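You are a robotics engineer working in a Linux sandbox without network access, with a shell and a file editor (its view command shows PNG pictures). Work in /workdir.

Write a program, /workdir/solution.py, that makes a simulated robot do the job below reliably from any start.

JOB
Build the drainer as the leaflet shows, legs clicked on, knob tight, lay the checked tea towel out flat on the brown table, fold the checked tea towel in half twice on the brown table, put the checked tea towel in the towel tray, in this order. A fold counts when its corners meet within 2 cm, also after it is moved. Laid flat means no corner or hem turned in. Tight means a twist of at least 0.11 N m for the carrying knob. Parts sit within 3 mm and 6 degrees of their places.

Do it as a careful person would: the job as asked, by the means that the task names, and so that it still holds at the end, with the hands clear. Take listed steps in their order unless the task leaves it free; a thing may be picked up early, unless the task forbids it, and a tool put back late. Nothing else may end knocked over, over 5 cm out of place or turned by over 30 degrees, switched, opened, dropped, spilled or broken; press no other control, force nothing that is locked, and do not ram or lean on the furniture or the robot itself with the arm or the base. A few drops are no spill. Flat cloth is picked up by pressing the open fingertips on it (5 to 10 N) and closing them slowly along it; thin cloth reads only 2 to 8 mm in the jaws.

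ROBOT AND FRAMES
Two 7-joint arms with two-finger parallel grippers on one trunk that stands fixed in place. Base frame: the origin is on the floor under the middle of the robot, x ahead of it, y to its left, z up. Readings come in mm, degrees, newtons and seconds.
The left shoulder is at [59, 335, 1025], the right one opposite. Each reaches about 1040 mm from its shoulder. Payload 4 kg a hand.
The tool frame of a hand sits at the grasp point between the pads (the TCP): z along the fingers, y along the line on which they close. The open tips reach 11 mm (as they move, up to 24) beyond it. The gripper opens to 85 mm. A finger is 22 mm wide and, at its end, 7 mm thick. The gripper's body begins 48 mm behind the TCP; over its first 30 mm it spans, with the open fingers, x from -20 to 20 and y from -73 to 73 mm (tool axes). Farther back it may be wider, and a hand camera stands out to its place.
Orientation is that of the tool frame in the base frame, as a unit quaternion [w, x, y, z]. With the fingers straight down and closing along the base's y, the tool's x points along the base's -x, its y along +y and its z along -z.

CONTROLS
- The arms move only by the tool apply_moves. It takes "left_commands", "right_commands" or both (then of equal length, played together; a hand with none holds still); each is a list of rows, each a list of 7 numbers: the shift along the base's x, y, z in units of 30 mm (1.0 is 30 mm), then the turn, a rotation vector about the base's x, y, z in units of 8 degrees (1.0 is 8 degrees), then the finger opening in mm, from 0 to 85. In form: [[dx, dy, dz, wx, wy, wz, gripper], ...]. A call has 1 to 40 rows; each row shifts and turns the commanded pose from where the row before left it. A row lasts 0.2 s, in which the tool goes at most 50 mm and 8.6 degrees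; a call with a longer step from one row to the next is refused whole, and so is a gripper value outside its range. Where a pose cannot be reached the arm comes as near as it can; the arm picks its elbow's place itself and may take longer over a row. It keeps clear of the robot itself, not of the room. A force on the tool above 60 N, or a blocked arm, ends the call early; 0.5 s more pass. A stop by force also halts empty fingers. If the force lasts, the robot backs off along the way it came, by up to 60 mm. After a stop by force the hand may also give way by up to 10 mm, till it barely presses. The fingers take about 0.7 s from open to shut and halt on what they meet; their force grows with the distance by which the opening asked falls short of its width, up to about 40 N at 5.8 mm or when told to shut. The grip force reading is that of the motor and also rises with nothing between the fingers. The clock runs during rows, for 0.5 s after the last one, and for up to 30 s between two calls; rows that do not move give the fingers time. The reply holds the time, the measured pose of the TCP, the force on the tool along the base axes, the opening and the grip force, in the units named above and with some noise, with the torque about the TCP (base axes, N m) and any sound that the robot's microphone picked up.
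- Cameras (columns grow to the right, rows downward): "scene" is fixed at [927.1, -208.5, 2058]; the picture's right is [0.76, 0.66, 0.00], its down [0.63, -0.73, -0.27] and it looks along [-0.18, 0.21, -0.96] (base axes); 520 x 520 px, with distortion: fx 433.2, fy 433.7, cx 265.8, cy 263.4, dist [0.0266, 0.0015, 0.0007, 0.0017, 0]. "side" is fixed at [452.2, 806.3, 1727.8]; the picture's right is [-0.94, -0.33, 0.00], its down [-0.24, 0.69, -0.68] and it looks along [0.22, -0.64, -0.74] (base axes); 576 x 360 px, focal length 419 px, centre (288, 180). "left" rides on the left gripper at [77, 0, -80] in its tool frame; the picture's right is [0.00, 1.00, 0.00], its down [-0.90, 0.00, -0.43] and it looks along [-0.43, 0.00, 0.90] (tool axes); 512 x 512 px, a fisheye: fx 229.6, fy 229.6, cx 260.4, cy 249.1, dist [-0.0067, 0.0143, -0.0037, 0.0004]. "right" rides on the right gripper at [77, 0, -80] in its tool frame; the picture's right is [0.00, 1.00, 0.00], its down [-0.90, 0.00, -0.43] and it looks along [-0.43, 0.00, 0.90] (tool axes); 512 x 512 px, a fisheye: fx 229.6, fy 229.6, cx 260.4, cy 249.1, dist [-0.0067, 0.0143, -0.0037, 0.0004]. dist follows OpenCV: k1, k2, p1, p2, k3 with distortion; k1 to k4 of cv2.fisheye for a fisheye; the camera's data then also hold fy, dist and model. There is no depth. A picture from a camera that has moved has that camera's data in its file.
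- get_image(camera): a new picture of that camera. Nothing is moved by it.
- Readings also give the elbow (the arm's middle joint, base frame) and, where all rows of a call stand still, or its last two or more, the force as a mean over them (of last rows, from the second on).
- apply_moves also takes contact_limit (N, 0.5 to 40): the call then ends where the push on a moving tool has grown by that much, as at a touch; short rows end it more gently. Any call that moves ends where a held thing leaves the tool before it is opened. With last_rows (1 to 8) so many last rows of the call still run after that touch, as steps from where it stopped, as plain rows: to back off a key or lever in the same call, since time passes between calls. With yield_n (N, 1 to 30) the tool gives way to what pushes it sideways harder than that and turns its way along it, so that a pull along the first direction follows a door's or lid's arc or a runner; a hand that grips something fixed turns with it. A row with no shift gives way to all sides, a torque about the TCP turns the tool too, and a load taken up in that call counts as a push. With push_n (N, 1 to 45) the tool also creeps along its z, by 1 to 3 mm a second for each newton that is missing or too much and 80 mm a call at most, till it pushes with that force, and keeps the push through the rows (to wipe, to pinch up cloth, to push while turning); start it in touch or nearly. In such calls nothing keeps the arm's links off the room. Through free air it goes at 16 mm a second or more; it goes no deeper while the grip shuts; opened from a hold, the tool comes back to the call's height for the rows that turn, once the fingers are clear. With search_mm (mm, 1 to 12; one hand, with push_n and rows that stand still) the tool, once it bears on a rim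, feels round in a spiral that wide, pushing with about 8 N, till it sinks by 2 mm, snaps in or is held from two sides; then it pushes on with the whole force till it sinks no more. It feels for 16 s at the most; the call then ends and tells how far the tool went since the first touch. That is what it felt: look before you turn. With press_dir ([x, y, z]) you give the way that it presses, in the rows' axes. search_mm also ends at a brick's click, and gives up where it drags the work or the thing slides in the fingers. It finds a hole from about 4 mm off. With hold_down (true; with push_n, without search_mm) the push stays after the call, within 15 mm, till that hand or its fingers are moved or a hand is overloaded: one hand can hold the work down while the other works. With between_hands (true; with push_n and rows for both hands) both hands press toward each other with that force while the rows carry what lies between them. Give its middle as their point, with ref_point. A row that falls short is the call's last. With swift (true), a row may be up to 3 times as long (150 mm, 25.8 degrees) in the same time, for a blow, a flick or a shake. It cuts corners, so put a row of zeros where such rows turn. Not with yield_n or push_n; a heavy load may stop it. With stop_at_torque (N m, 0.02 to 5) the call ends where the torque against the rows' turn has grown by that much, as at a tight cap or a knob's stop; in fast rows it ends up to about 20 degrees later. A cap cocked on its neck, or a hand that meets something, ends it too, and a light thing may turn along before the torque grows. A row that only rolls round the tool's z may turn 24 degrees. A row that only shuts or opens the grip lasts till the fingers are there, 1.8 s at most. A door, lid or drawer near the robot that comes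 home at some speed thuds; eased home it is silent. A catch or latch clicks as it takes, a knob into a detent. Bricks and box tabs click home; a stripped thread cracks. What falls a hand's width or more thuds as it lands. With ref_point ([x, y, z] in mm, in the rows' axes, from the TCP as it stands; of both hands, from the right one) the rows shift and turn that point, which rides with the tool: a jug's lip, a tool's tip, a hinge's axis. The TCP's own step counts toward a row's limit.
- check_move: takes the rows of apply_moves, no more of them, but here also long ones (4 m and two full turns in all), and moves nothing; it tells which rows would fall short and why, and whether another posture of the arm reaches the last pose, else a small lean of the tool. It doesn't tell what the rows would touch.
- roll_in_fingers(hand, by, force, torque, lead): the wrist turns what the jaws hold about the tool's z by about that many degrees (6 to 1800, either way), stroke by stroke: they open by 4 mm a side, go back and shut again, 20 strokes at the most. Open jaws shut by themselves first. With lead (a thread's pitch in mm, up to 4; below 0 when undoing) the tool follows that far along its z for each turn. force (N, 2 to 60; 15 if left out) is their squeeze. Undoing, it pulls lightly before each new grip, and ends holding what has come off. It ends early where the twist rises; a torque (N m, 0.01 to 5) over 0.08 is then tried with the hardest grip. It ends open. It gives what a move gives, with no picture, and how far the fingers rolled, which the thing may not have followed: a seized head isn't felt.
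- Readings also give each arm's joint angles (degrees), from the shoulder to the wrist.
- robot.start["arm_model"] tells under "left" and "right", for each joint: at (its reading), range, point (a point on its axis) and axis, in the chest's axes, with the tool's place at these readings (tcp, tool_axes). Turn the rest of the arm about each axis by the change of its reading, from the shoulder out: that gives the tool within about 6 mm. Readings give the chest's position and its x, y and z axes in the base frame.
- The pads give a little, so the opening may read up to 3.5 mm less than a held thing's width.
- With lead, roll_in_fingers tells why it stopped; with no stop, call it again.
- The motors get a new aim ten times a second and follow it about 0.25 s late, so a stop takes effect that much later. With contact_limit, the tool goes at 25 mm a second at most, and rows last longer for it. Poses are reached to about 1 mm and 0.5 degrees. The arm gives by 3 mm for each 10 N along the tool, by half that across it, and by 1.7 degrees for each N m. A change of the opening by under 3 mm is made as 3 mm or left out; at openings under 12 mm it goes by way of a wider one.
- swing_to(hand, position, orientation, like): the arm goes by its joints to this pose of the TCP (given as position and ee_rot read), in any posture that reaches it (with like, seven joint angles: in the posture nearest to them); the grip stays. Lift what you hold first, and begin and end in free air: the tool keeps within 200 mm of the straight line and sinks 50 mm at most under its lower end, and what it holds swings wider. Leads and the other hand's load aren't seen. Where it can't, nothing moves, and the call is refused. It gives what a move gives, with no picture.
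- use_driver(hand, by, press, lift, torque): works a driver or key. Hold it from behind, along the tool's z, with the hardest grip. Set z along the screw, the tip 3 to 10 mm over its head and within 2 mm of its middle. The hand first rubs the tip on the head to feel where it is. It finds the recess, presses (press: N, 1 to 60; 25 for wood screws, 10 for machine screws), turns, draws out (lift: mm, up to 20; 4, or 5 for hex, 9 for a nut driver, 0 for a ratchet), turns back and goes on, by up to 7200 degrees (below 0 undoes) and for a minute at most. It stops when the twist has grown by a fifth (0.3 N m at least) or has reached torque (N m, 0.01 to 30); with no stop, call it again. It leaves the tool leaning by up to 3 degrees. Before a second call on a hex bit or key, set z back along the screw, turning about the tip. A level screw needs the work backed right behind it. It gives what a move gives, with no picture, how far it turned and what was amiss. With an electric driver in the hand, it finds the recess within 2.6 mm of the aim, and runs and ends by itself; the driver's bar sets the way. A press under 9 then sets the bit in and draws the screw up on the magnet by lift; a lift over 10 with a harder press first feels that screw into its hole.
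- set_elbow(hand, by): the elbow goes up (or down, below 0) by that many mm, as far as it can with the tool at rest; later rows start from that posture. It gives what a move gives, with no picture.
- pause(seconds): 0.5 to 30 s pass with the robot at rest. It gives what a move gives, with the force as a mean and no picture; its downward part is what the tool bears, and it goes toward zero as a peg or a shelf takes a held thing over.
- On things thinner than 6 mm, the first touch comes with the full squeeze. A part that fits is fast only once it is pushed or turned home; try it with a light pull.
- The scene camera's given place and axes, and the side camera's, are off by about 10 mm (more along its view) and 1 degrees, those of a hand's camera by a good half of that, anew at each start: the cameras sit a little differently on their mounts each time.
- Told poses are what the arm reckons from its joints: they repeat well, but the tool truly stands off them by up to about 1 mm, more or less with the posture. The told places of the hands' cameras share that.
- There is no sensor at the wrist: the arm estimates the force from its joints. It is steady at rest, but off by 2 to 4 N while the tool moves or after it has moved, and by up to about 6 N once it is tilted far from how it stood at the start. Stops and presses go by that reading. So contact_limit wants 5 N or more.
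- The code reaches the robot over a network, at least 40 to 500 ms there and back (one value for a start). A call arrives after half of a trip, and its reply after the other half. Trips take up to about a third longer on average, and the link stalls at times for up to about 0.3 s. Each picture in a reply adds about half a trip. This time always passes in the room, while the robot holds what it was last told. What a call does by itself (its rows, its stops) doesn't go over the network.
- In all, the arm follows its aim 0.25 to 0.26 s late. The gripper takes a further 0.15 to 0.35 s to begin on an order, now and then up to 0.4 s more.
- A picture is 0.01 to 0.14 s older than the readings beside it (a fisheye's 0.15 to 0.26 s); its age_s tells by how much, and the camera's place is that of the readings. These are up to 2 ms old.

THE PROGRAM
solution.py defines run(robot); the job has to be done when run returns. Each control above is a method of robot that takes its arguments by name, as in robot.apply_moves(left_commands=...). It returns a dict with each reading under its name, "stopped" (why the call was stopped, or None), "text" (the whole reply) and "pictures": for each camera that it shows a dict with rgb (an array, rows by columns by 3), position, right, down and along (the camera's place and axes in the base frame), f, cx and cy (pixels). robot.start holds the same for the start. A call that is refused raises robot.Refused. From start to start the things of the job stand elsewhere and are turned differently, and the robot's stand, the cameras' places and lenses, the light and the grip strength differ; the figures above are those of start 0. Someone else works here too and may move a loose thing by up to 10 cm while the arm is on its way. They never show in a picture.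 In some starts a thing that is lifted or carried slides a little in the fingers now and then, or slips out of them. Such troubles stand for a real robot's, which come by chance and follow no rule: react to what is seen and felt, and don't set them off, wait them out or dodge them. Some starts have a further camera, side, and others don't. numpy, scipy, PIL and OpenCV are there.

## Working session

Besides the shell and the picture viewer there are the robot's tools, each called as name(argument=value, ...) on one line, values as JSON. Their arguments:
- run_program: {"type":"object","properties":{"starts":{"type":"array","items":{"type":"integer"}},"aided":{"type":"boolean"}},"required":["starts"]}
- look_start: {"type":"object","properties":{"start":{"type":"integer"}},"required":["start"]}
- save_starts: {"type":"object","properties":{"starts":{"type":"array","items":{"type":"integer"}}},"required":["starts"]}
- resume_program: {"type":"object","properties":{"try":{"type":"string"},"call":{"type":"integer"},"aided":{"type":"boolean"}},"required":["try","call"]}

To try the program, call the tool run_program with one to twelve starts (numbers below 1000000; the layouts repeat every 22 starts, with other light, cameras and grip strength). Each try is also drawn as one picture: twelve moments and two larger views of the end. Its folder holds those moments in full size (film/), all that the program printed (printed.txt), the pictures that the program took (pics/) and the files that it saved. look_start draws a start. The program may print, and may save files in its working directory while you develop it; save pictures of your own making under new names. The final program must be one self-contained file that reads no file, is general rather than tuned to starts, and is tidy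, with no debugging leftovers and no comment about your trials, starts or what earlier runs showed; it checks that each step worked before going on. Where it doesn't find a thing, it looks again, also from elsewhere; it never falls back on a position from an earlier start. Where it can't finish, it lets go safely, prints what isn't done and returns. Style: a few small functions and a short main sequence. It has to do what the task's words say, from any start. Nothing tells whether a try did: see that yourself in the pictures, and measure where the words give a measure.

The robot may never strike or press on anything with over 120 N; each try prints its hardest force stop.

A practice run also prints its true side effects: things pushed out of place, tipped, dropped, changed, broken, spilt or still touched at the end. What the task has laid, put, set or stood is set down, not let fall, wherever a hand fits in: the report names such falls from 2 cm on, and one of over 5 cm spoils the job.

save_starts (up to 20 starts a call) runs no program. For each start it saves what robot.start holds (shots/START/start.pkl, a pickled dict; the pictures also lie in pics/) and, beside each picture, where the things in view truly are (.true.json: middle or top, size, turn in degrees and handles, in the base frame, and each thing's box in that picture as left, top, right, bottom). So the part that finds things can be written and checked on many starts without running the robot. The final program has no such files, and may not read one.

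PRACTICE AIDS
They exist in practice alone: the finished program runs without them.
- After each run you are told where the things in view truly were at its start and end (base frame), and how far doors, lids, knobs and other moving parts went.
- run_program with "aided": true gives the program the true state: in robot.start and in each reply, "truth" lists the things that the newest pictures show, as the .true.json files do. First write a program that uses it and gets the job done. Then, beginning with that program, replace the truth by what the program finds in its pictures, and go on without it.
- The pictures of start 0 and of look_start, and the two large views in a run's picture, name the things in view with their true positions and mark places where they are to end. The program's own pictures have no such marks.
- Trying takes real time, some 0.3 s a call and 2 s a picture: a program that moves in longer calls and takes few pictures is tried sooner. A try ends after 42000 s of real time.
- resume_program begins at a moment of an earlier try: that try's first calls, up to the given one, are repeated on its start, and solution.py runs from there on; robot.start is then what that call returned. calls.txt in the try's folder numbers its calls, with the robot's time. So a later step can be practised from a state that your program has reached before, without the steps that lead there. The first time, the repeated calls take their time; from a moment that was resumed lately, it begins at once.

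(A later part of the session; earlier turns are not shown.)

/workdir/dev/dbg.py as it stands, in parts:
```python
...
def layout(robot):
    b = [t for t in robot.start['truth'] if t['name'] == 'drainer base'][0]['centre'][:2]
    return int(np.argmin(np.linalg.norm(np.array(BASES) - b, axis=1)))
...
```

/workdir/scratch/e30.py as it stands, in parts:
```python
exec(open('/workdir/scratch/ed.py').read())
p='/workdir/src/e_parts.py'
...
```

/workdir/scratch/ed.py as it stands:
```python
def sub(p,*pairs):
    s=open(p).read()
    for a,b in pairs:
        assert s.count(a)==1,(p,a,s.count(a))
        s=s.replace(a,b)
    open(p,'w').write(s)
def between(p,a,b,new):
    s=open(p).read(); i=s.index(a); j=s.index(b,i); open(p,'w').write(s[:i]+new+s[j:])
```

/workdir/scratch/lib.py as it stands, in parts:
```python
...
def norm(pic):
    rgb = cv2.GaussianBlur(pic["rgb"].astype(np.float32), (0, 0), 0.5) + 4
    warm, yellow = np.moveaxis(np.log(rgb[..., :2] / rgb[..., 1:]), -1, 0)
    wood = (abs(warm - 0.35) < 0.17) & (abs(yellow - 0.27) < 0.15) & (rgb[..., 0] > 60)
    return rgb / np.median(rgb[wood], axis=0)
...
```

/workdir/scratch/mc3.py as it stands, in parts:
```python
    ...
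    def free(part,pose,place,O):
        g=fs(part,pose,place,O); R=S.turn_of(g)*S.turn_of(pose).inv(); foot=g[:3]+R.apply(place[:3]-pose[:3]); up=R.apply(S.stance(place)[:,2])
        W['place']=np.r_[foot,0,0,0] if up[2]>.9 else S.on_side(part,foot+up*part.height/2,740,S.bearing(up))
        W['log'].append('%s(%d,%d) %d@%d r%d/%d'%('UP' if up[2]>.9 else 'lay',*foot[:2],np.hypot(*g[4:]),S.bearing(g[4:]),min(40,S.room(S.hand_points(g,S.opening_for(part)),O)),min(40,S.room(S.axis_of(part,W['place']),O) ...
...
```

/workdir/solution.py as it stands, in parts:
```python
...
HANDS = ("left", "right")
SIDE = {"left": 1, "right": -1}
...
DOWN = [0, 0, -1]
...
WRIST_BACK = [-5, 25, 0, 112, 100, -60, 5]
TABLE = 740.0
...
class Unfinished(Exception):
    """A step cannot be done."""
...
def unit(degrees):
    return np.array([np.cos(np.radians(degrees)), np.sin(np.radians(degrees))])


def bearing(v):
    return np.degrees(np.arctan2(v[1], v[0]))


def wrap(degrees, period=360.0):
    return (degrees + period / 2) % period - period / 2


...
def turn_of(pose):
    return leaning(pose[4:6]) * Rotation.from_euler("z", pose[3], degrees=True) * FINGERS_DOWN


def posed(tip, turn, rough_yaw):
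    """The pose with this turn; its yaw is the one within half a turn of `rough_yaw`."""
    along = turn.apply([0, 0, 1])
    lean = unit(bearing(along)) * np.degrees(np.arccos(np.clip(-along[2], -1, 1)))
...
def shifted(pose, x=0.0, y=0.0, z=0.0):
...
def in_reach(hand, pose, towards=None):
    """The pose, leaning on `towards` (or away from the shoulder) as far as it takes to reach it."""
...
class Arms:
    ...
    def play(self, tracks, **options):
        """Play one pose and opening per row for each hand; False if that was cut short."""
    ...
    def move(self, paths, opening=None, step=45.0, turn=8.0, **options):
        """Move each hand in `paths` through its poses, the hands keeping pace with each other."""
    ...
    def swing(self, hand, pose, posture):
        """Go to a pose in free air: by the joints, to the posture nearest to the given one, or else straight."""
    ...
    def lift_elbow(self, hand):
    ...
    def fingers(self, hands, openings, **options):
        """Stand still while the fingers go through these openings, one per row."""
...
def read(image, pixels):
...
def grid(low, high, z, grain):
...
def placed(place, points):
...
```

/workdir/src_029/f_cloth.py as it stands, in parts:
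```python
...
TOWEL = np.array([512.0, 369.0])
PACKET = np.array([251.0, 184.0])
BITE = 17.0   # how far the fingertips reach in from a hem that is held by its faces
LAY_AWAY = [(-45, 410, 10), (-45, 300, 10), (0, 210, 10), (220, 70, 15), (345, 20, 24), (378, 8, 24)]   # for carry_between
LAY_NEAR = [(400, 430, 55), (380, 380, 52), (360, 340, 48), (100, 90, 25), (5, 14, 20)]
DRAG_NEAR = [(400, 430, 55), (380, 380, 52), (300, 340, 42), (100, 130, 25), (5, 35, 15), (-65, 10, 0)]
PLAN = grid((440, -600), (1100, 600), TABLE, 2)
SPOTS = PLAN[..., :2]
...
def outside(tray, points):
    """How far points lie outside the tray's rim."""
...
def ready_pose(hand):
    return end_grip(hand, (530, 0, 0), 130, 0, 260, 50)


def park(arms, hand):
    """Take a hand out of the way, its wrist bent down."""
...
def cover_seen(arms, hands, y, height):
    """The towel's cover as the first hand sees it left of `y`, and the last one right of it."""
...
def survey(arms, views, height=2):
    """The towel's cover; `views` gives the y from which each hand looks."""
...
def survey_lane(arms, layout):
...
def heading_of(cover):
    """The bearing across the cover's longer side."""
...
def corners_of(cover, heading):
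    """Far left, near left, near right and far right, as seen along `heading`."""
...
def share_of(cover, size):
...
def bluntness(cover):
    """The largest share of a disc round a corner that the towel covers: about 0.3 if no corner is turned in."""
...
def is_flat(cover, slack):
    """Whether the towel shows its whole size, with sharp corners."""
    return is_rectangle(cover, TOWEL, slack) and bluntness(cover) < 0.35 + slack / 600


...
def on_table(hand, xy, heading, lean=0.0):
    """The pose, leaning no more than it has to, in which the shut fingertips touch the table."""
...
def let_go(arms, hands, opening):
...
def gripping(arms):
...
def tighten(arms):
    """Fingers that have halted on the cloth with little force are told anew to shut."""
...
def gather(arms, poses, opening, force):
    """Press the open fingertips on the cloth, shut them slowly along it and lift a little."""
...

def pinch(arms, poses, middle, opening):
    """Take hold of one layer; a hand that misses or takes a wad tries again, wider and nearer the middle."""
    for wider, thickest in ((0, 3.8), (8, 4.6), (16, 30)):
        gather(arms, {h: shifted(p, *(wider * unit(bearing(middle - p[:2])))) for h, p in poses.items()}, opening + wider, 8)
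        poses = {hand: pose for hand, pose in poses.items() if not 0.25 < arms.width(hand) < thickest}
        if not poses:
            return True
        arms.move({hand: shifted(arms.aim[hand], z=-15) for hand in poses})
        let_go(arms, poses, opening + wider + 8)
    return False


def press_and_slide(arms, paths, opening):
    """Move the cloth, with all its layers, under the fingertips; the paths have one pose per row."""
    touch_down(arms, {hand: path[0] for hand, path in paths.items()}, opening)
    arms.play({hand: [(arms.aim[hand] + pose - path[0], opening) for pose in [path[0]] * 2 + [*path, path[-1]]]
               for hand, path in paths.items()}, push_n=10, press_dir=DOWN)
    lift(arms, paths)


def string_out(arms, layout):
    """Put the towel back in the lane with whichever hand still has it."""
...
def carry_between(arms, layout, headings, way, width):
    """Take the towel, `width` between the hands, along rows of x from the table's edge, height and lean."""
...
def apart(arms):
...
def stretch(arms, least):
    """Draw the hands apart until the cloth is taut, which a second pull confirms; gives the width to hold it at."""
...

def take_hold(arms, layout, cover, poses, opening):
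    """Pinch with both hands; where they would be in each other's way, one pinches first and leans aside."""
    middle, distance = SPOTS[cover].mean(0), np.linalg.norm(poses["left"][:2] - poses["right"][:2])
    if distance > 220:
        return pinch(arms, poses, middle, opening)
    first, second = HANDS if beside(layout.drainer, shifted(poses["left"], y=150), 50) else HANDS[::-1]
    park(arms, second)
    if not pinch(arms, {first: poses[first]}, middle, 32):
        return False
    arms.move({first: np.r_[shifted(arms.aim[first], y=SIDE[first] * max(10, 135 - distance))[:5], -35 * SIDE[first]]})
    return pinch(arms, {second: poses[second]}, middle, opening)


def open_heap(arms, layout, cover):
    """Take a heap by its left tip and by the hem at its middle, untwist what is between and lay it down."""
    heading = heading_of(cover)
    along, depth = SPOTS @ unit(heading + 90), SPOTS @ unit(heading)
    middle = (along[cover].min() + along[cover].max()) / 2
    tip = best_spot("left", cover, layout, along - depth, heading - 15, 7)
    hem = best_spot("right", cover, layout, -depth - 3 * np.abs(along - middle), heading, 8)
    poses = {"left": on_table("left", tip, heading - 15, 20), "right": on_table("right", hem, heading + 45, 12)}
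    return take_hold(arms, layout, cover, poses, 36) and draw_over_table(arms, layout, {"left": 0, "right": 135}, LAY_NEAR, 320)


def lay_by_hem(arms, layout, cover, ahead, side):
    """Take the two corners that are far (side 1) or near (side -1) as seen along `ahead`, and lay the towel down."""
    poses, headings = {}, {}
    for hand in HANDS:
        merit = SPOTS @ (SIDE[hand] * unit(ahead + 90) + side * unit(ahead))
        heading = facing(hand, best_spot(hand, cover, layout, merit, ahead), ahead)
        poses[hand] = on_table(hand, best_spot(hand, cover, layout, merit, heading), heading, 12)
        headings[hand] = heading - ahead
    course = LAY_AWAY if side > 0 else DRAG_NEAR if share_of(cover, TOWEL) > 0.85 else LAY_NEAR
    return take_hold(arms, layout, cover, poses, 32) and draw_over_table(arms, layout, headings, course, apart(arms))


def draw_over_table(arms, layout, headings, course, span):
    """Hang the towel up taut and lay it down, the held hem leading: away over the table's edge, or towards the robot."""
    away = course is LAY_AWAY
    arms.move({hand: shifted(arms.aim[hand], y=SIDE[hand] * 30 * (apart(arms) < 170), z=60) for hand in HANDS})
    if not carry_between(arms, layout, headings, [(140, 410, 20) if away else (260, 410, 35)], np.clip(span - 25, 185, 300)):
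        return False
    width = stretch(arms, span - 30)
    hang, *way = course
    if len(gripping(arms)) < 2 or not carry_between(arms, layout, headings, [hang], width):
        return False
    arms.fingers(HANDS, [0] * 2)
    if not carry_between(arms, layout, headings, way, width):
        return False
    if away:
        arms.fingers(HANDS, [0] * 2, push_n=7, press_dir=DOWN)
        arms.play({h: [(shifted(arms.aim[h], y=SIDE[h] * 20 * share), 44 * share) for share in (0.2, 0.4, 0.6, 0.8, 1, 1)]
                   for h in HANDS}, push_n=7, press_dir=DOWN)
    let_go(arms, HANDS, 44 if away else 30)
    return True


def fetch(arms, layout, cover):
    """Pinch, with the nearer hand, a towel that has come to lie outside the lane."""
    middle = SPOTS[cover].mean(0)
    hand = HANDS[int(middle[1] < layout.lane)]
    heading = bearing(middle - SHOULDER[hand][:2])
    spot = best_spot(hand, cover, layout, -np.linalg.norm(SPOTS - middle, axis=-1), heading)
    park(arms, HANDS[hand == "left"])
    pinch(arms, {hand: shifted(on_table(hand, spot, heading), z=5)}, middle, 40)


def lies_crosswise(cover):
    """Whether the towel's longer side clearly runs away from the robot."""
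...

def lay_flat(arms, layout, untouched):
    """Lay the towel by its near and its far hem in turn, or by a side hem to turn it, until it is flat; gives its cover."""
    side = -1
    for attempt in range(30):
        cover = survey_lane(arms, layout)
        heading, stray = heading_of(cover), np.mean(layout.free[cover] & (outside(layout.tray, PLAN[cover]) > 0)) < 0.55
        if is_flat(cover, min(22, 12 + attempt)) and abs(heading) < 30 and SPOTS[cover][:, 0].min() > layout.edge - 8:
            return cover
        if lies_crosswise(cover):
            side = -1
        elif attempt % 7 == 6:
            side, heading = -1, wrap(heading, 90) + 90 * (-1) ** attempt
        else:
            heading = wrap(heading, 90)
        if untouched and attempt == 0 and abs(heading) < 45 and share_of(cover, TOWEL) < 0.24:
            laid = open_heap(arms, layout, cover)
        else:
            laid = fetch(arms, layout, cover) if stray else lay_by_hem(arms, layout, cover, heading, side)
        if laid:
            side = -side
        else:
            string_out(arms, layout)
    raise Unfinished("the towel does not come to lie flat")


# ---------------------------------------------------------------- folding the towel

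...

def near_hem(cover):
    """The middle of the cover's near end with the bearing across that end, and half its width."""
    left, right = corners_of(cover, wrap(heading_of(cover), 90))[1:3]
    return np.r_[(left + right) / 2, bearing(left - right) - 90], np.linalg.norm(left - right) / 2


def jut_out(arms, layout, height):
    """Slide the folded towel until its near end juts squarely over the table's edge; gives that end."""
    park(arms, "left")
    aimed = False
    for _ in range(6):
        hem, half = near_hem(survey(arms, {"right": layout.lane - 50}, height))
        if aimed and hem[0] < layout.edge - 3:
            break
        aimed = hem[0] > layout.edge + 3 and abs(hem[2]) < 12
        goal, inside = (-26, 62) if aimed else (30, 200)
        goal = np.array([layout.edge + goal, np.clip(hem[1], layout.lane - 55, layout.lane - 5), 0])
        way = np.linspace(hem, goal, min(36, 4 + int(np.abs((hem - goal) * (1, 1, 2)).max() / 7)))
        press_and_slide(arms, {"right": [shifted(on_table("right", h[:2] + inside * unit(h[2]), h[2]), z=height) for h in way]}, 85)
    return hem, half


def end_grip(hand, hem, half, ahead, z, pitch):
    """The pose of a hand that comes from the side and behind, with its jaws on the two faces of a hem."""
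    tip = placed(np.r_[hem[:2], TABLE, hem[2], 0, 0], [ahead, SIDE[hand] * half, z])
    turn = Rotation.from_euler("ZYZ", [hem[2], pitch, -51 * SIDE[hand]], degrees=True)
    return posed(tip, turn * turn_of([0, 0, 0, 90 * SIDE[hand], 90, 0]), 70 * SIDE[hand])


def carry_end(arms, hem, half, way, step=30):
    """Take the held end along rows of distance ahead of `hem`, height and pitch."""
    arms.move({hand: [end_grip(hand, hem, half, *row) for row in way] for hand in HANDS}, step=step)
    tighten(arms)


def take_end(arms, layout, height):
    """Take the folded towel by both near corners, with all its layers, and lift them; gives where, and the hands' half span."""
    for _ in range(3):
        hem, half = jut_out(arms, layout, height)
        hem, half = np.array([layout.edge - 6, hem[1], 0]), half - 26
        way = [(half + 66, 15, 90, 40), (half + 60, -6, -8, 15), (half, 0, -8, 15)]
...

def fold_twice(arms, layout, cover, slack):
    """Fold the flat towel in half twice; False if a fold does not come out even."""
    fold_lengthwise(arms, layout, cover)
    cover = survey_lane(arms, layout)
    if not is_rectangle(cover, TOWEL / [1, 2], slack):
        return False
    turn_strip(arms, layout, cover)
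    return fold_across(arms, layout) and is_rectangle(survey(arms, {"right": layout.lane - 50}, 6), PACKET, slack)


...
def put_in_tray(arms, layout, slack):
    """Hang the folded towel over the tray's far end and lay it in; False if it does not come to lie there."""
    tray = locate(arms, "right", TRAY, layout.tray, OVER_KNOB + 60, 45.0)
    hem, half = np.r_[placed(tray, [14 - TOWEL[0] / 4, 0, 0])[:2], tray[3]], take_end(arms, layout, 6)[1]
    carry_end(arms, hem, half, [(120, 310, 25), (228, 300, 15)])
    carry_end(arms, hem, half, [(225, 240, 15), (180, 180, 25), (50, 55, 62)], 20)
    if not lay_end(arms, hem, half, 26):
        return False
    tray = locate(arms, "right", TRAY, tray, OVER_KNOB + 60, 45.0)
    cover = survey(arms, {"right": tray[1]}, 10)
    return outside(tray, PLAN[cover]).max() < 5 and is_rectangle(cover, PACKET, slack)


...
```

```bash
cd /workdir && cat > scratch/e31.py <<'E'
exec(open('/workdir/scratch/ed.py').read())
p='/workdir/src/f_cloth.py'
sub(p,
('''BITE = 17.0   # how far the fingertips reach in from a hem that is held by its faces
''','''HALF_SPAN = 66.0   # from the middle of the folded towel's end to each hand that holds it
OVERLAP = 5.0      # the upper layers creep back by about this much when the folded towel is laid down again
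'''),
('''bluntness(cover) < 0.35 + slack / 600''','''bluntness(cover) < 0.348'''),
('''def take_hold(arms, layout, cover, poses, opening):
    """Pinch with both hands; where they would be in each other's way, one pinches first and leans aside."""
    middle, distance = SPOTS[cover].mean(0), np.linalg.norm(poses["left"][:2] - poses["right"][:2])
    if distance > 220:
        return pinch(arms, poses, middle, opening)
''','''def take_hold(arms, layout, cover, poses, opening, tuck=0.0):
    """Pinch with both hands; where they would be in each other's way, one pinches first and leans aside."""
    middle, distance = SPOTS[cover].mean(0), np.linalg.norm(poses["left"][:2] - poses["right"][:2])
    if distance > 220:
        return pinch(arms, poses, middle, opening, np.clip(tuck, 0, distance - 220))
'''),
('''    course = LAY_AWAY if side > 0 else DRAG_NEAR if share_of(cover, TOWEL) > 0.85 else LAY_NEAR
    return take_hold(arms, layout, cover, poses, 32) and draw_over_table(arms, layout, headings, course, apart(arms))
''','''    course = LAY_AWAY if side > 0 else DRAG_NEAR if share_of(cover, TOWEL) > 0.85 else LAY_NEAR
    hem = np.subtract(*corners_of(cover, ahead)[[0, 3] if side > 0 else [1, 2]])
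    tuck = (TOWEL[0] - np.linalg.norm(hem)) * (share_of(cover, TOWEL) > 0.6)
    if take_hold(arms, layout, cover, poses, 32, tuck):
        draw_over_table(arms, layout, headings, course, apart(arms))
'''),
('''    return take_hold(arms, layout, cover, poses, 36) and draw_over_table(arms, layout, {"left": 0, "right": 135}, LAY_NEAR, 320)
''','''    if take_hold(arms, layout, cover, poses, 36):
        draw_over_table(arms, layout, {"left": 0, "right": 135}, LAY_NEAR, 320)
'''),
)
between(p,'def pinch(','def press_and_slide(','''def put_back(arms, hands, opening):
    """Let go of cloth that has only just been lifted."""
    if hands:
        arms.move({hand: shifted(arms.aim[hand], z=-15) for hand in hands})
        let_go(arms, hands, opening)


def pinch(arms, poses, middle, opening, tuck=0.0):
    """Take hold of one layer with each hand, or let go with all. A hand that misses or takes a wad tries again,
    wider and nearer the middle; if it is the only one, beyond a `tuck` that may lie under its corner."""
    between = np.mean(list(poses.values()), axis=0)
    for wider, thickest in ((0, 3.0), (8, 4.2), (16, 30)):
        gather(arms, poses, opening + wider, 8)
        poses = {hand: pose for hand, pose in poses.items() if not 1.3 < arms.width(hand) < thickest}
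        if not poses:
            return True
        put_back(arms, poses, opening + wider + 8)
        along, tuck = (tuck, 0) if len(poses) == 1 else (0, tuck)
        for hand, pose in poses.items():
            step = 8 * unit(bearing(middle - pose[:2])) + along * unit(bearing(between - pose))
            poses[hand] = in_reach(hand, shifted(pose, *step), bearing(pose[4:]))
    put_back(arms, gripping(arms), 40)
    return False


''')
between(p,'def draw_over_table(','def fetch(','''def draw_over_table(arms, layout, headings, course, span):
    """Hang the towel up taut and lay it down, the held hem leading: away over the table's edge, or towards the robot."""
    away = course is LAY_AWAY
    arms.move({hand: shifted(arms.aim[hand], y=SIDE[hand] * 30 * (apart(arms) < 170), z=60) for hand in HANDS})
    if len(gripping(arms)) < 2:
        arms.move({hand: shifted(arms.aim[hand], z=-60) for hand in HANDS})
        return put_back(arms, HANDS, 40)
    if not carry_between(arms, layout, headings, [(140, 410, 20) if away else (260, 410, 35)], np.clip(span - 25, 185, 300)):
        return
    width = stretch(arms, span - 30)
    hang, *way = course
    if len(gripping(arms)) < 2 or not carry_between(arms, layout, headings, [hang], width):
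        return
    arms.fingers(HANDS, [0] * 2)
    if not carry_between(arms, layout, headings, way, width):
        return put_back(arms, HANDS, 40)
    if away:
        arms.fingers(HANDS, [0] * 2, push_n=7, press_dir=DOWN)
        arms.play({h: [(shifted(arms.aim[h], y=SIDE[h] * 20 * share), 44 * share) for share in (0.2, 0.4, 0.6, 0.8, 1, 1)]
                   for h in HANDS}, push_n=7, press_dir=DOWN)
    let_go(arms, HANDS, 44 if away else 30)


'''.replace('''    if not carry_between(arms, layout, headings, way, width):
        return put_back(arms, HANDS, 40)
    if away:
''','''    if carry_between(arms, layout, headings, way, width) and away:
'''))
between(p,'def lay_flat(','# ---------------------------------------------------------------- folding','''def lay_flat(arms, layout, heaped):
    """Lay the towel by its near and its far hem in turn, or by a side hem to turn it, until it is flat; gives its cover."""
    side = -1
    for attempt in range(30):
        cover = survey_lane(arms, layout)
        heading, stray = heading_of(cover), np.mean(layout.free[cover] & (outside(layout.tray, PLAN[cover]) > 0)) < 0.55
        if is_flat(cover, 13 + attempt ** 2 / 30) and abs(heading) < 30 and SPOTS[cover][:, 0].min() > layout.edge - 8:
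            return cover
        heaped = heaped and attempt < 3 and abs(heading) < 45 and share_of(cover, TOWEL) < 0.24
        side = -1 if heaped or lies_crosswise(cover) else side
        if stray:
            fetch(arms, layout, cover)
        elif heaped:
            open_heap(arms, layout, cover)
        else:
            lay_by_hem(arms, layout, cover, heading if lies_crosswise(cover) else wrap(heading, 90), side)
        string_out(arms, layout)
        side = -1 if stray else -side
    raise Unfinished("the towel does not come to lie flat")


''')
between(p,'def near_hem(','def fold_twice(','''def near_hem(cover):
    """The middle of a folded towel's near end, reckoned from its open right side, and the bearing across that end."""
    heading = wrap(heading_of(cover), 90)
    ahead, aside = (SPOTS[cover] @ unit(heading + turn) for turn in (0, 90))
    middle = np.percentile(aside[ahead < ahead.min() + 60], 3) + 0.47 * PACKET[1]
    offsets = np.arange(-70, 71, 10)
    slope, end = np.polyfit(offsets, [ahead[np.abs(aside - middle - k) < 3].min(initial=ahead.min() + 40) for k in offsets], 1)
    return np.r_[end * unit(heading) + middle * unit(heading + 90), heading - np.degrees(slope)]


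def jut_out(arms, layout, height):
    """Slide the folded towel until its near end juts squarely over the table's edge; gives that end."""
    park(arms, "left")
    aimed = False
    for _ in range(6):
        hem = near_hem(survey(arms, {"right": layout.lane - 50}, height))
        if aimed and hem[0] < layout.edge - 14:
            break
        aimed = hem[0] > layout.edge + 3 and abs(hem[2]) < 12
        goal, inside = (-28, 62) if aimed else (30, 200)
        goal = np.array([layout.edge + goal, np.clip(hem[1], layout.lane - 55, layout.lane - 5), 0])
        way = np.linspace(hem, goal, min(36, 4 + int(np.abs((hem - goal) * (1, 1, 2)).max() / 7)))
        press_and_slide(arms, {"right": [shifted(on_table("right", h[:2] + inside * unit(h[2]), h[2]), z=height) for h in way]}, 85)
    return hem


def end_grip(hand, line, ahead, z, pitch, half_span=HALF_SPAN):
    """The pose of a hand that comes from the side and behind, with its jaws on the two faces of a hem along this line."""
    tip = placed(np.r_[line[:2], TABLE, line[2], 0, 0], [ahead, SIDE[hand] * half_span, z])
    turn = Rotation.from_euler("ZYZ", [line[2], pitch, -51 * SIDE[hand]], degrees=True)
    return posed(tip, turn * turn_of([0, 0, 0, 90 * SIDE[hand], 90, 0]), 70 * SIDE[hand])


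def carry_end(arms, line, way, step=30):
    """Take the held end along rows of distance ahead of a line, height and pitch."""
    arms.move({hand: [end_grip(hand, line, *row) for row in way] for hand in HANDS}, step=step)
    tighten(arms)


def take_end(arms, layout, height):
    """Take the folded towel by both near corners, with all its layers, and lift them; gives the fingertips' line and the bite."""
    for _ in range(3):
        hem = jut_out(arms, layout, height)
        line = np.array([layout.edge - 6, hem[1], 0])
        way = [(15, 90, 40, HALF_SPAN + 66), (-6, -8, 15, HALF_SPAN + 60), (0, -8, 15)]
        for hand in HANDS:
            park(arms, hand)
            arms.swing(hand, ready_pose(hand), WRIST_BACK)
        arms.move({hand: [end_grip(hand, line, *row) for row in way] for hand in HANDS}, 70)
        arms.play({hand: [(end_grip(hand, line, 0, min(height, 34 - 0.6 * w), 15), w) for w in (60, 50, 40, 25, 10, 0, 0)]
                   for hand in HANDS})
        tighten(arms)
        if len(gripping(arms)) == 2:
            carry_end(arms, line, [(2, 25, 25), (20, 110, 45), (20, 280, 50)])
            return line, np.clip(line - hem, (10, 0, -4), (25, 0, 4))
        arms.fingers(HANDS, [70])
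        arms.move({hand: [end_grip(hand, line, *row) for row in way[::-1]] for hand in HANDS})
        park(arms, "right")
    raise Unfinished("the folded towel's end cannot be gripped")


def lay_end(arms, line, z):
    """Lay the held end down with the fingertips on a line, and let go; False if a hand had lost it."""
    carry_end(arms, line, [(0, z, 65)], 10)
    held = len(gripping(arms)) == 2
    let_go(arms, HANDS, 26)
    for hand in HANDS:
        park(arms, hand)
    return held


def fold_across(arms, layout):
    """Hang the strip up by one end, draw its lower half on to the table and lay the held end back on the other."""
    edge, bite = take_end(arms, layout, 4)
    carry_end(arms, edge, [(-40, 525, 50), (-40, 400, 50)])
    carry_end(arms, edge, [(5, 290, 55), (150, 250, 55), (370, 250, 55), (285, 250, 55), (175, 140, 57)], 25)
    cover = cover_seen(arms, HANDS[::-1], edge[1], 3) & (SPOTS[..., 0] < edge[0] + 130)
    seen = cover.sum() > 500
    line = (near_hem(cover) if seen else edge + [50, 0, 0]) + bite - [OVERLAP, 0, 0]
    for row in LANDING:
        for hand in HANDS:
            arms.lift_elbow(hand)
        carry_end(arms, line, [row], 15)
    return lay_end(arms, line, 15) and seen


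''')
sub(p,
('''    return end_grip(hand, (530, 0, 0), 130, 0, 260, 50)''','''    return end_grip(hand, (530, 0, 0), 0, 260, 50, 130)'''),
('''    hem, half = np.r_[placed(tray, [14 - TOWEL[0] / 4, 0, 0])[:2], tray[3]], take_end(arms, layout, 6)[1]
    carry_end(arms, hem, half, [(120, 310, 25), (228, 300, 15)])
    carry_end(arms, hem, half, [(225, 240, 15), (180, 180, 25), (50, 55, 62)], 20)
    if not lay_end(arms, hem, half, 26):
''','''    line = np.r_[placed(tray, [14 - TOWEL[0] / 4, 0, 0])[:2], tray[3]] + take_end(arms, layout, 6)[1]
    carry_end(arms, line, [(103, 310, 25), (211, 300, 15)])
    carry_end(arms, line, [(208, 240, 15), (163, 180, 25), (33, 55, 62)], 20)
    if not lay_end(arms, line, 26):
'''),
('''PLAN = grid(''','''LANDING = [(93, 105, 58), (43, 58, 62)]   # for carry_end
PLAN = grid('''),
)
E
python3 scratch/e31.py && sh mk.sh && python3 -m pyflakes solution.py 2>/dev/null; sed -n '/^def string_out/,/^def carry_between/p' src/f_cloth.py; ls scratch/t*.py; grep -l finish_towel scratch/*.py
```

```text
1628 solution.py
def string_out(arms, layout):
    """Put the towel back in the lane with whichever hand still has it."""
    holding = gripping(arms)
    if len(holding) == 2:
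        arms.fingers(["left"], [40])
    for hand in holding[-1:]:
        park(arms, HANDS[hand == "left"])
        start = arms.aim[hand][0] - layout.edge, (arms.aim[hand][1] - layout.lane) * SIDE[hand], 400, 15
        way = [start, (start[0], -40, 400, 15), (290, -60, 400, 40), (250, 170, 15, 12)]
        arms.move({hand: [pose_of(hand, (layout.edge + x, layout.lane + y * SIDE[hand]), TABLE + z, 0, (lean, 0))
                          for x, y, z, lean in way]}, step=30)
        let_go(arms, [hand], 40)


def carry_between(arms, layout, headings, way, width):
scratch/t.py
scratch/t10.py
scratch/t11.py
scratch/t12.py
scratch/t13.py
scratch/t5.py
scratch/t6.py
scratch/t7.py
scratch/t8.py
scratch/t9.py
scratch/tc.py
scratch/tc2.py
scratch/tray.py
```

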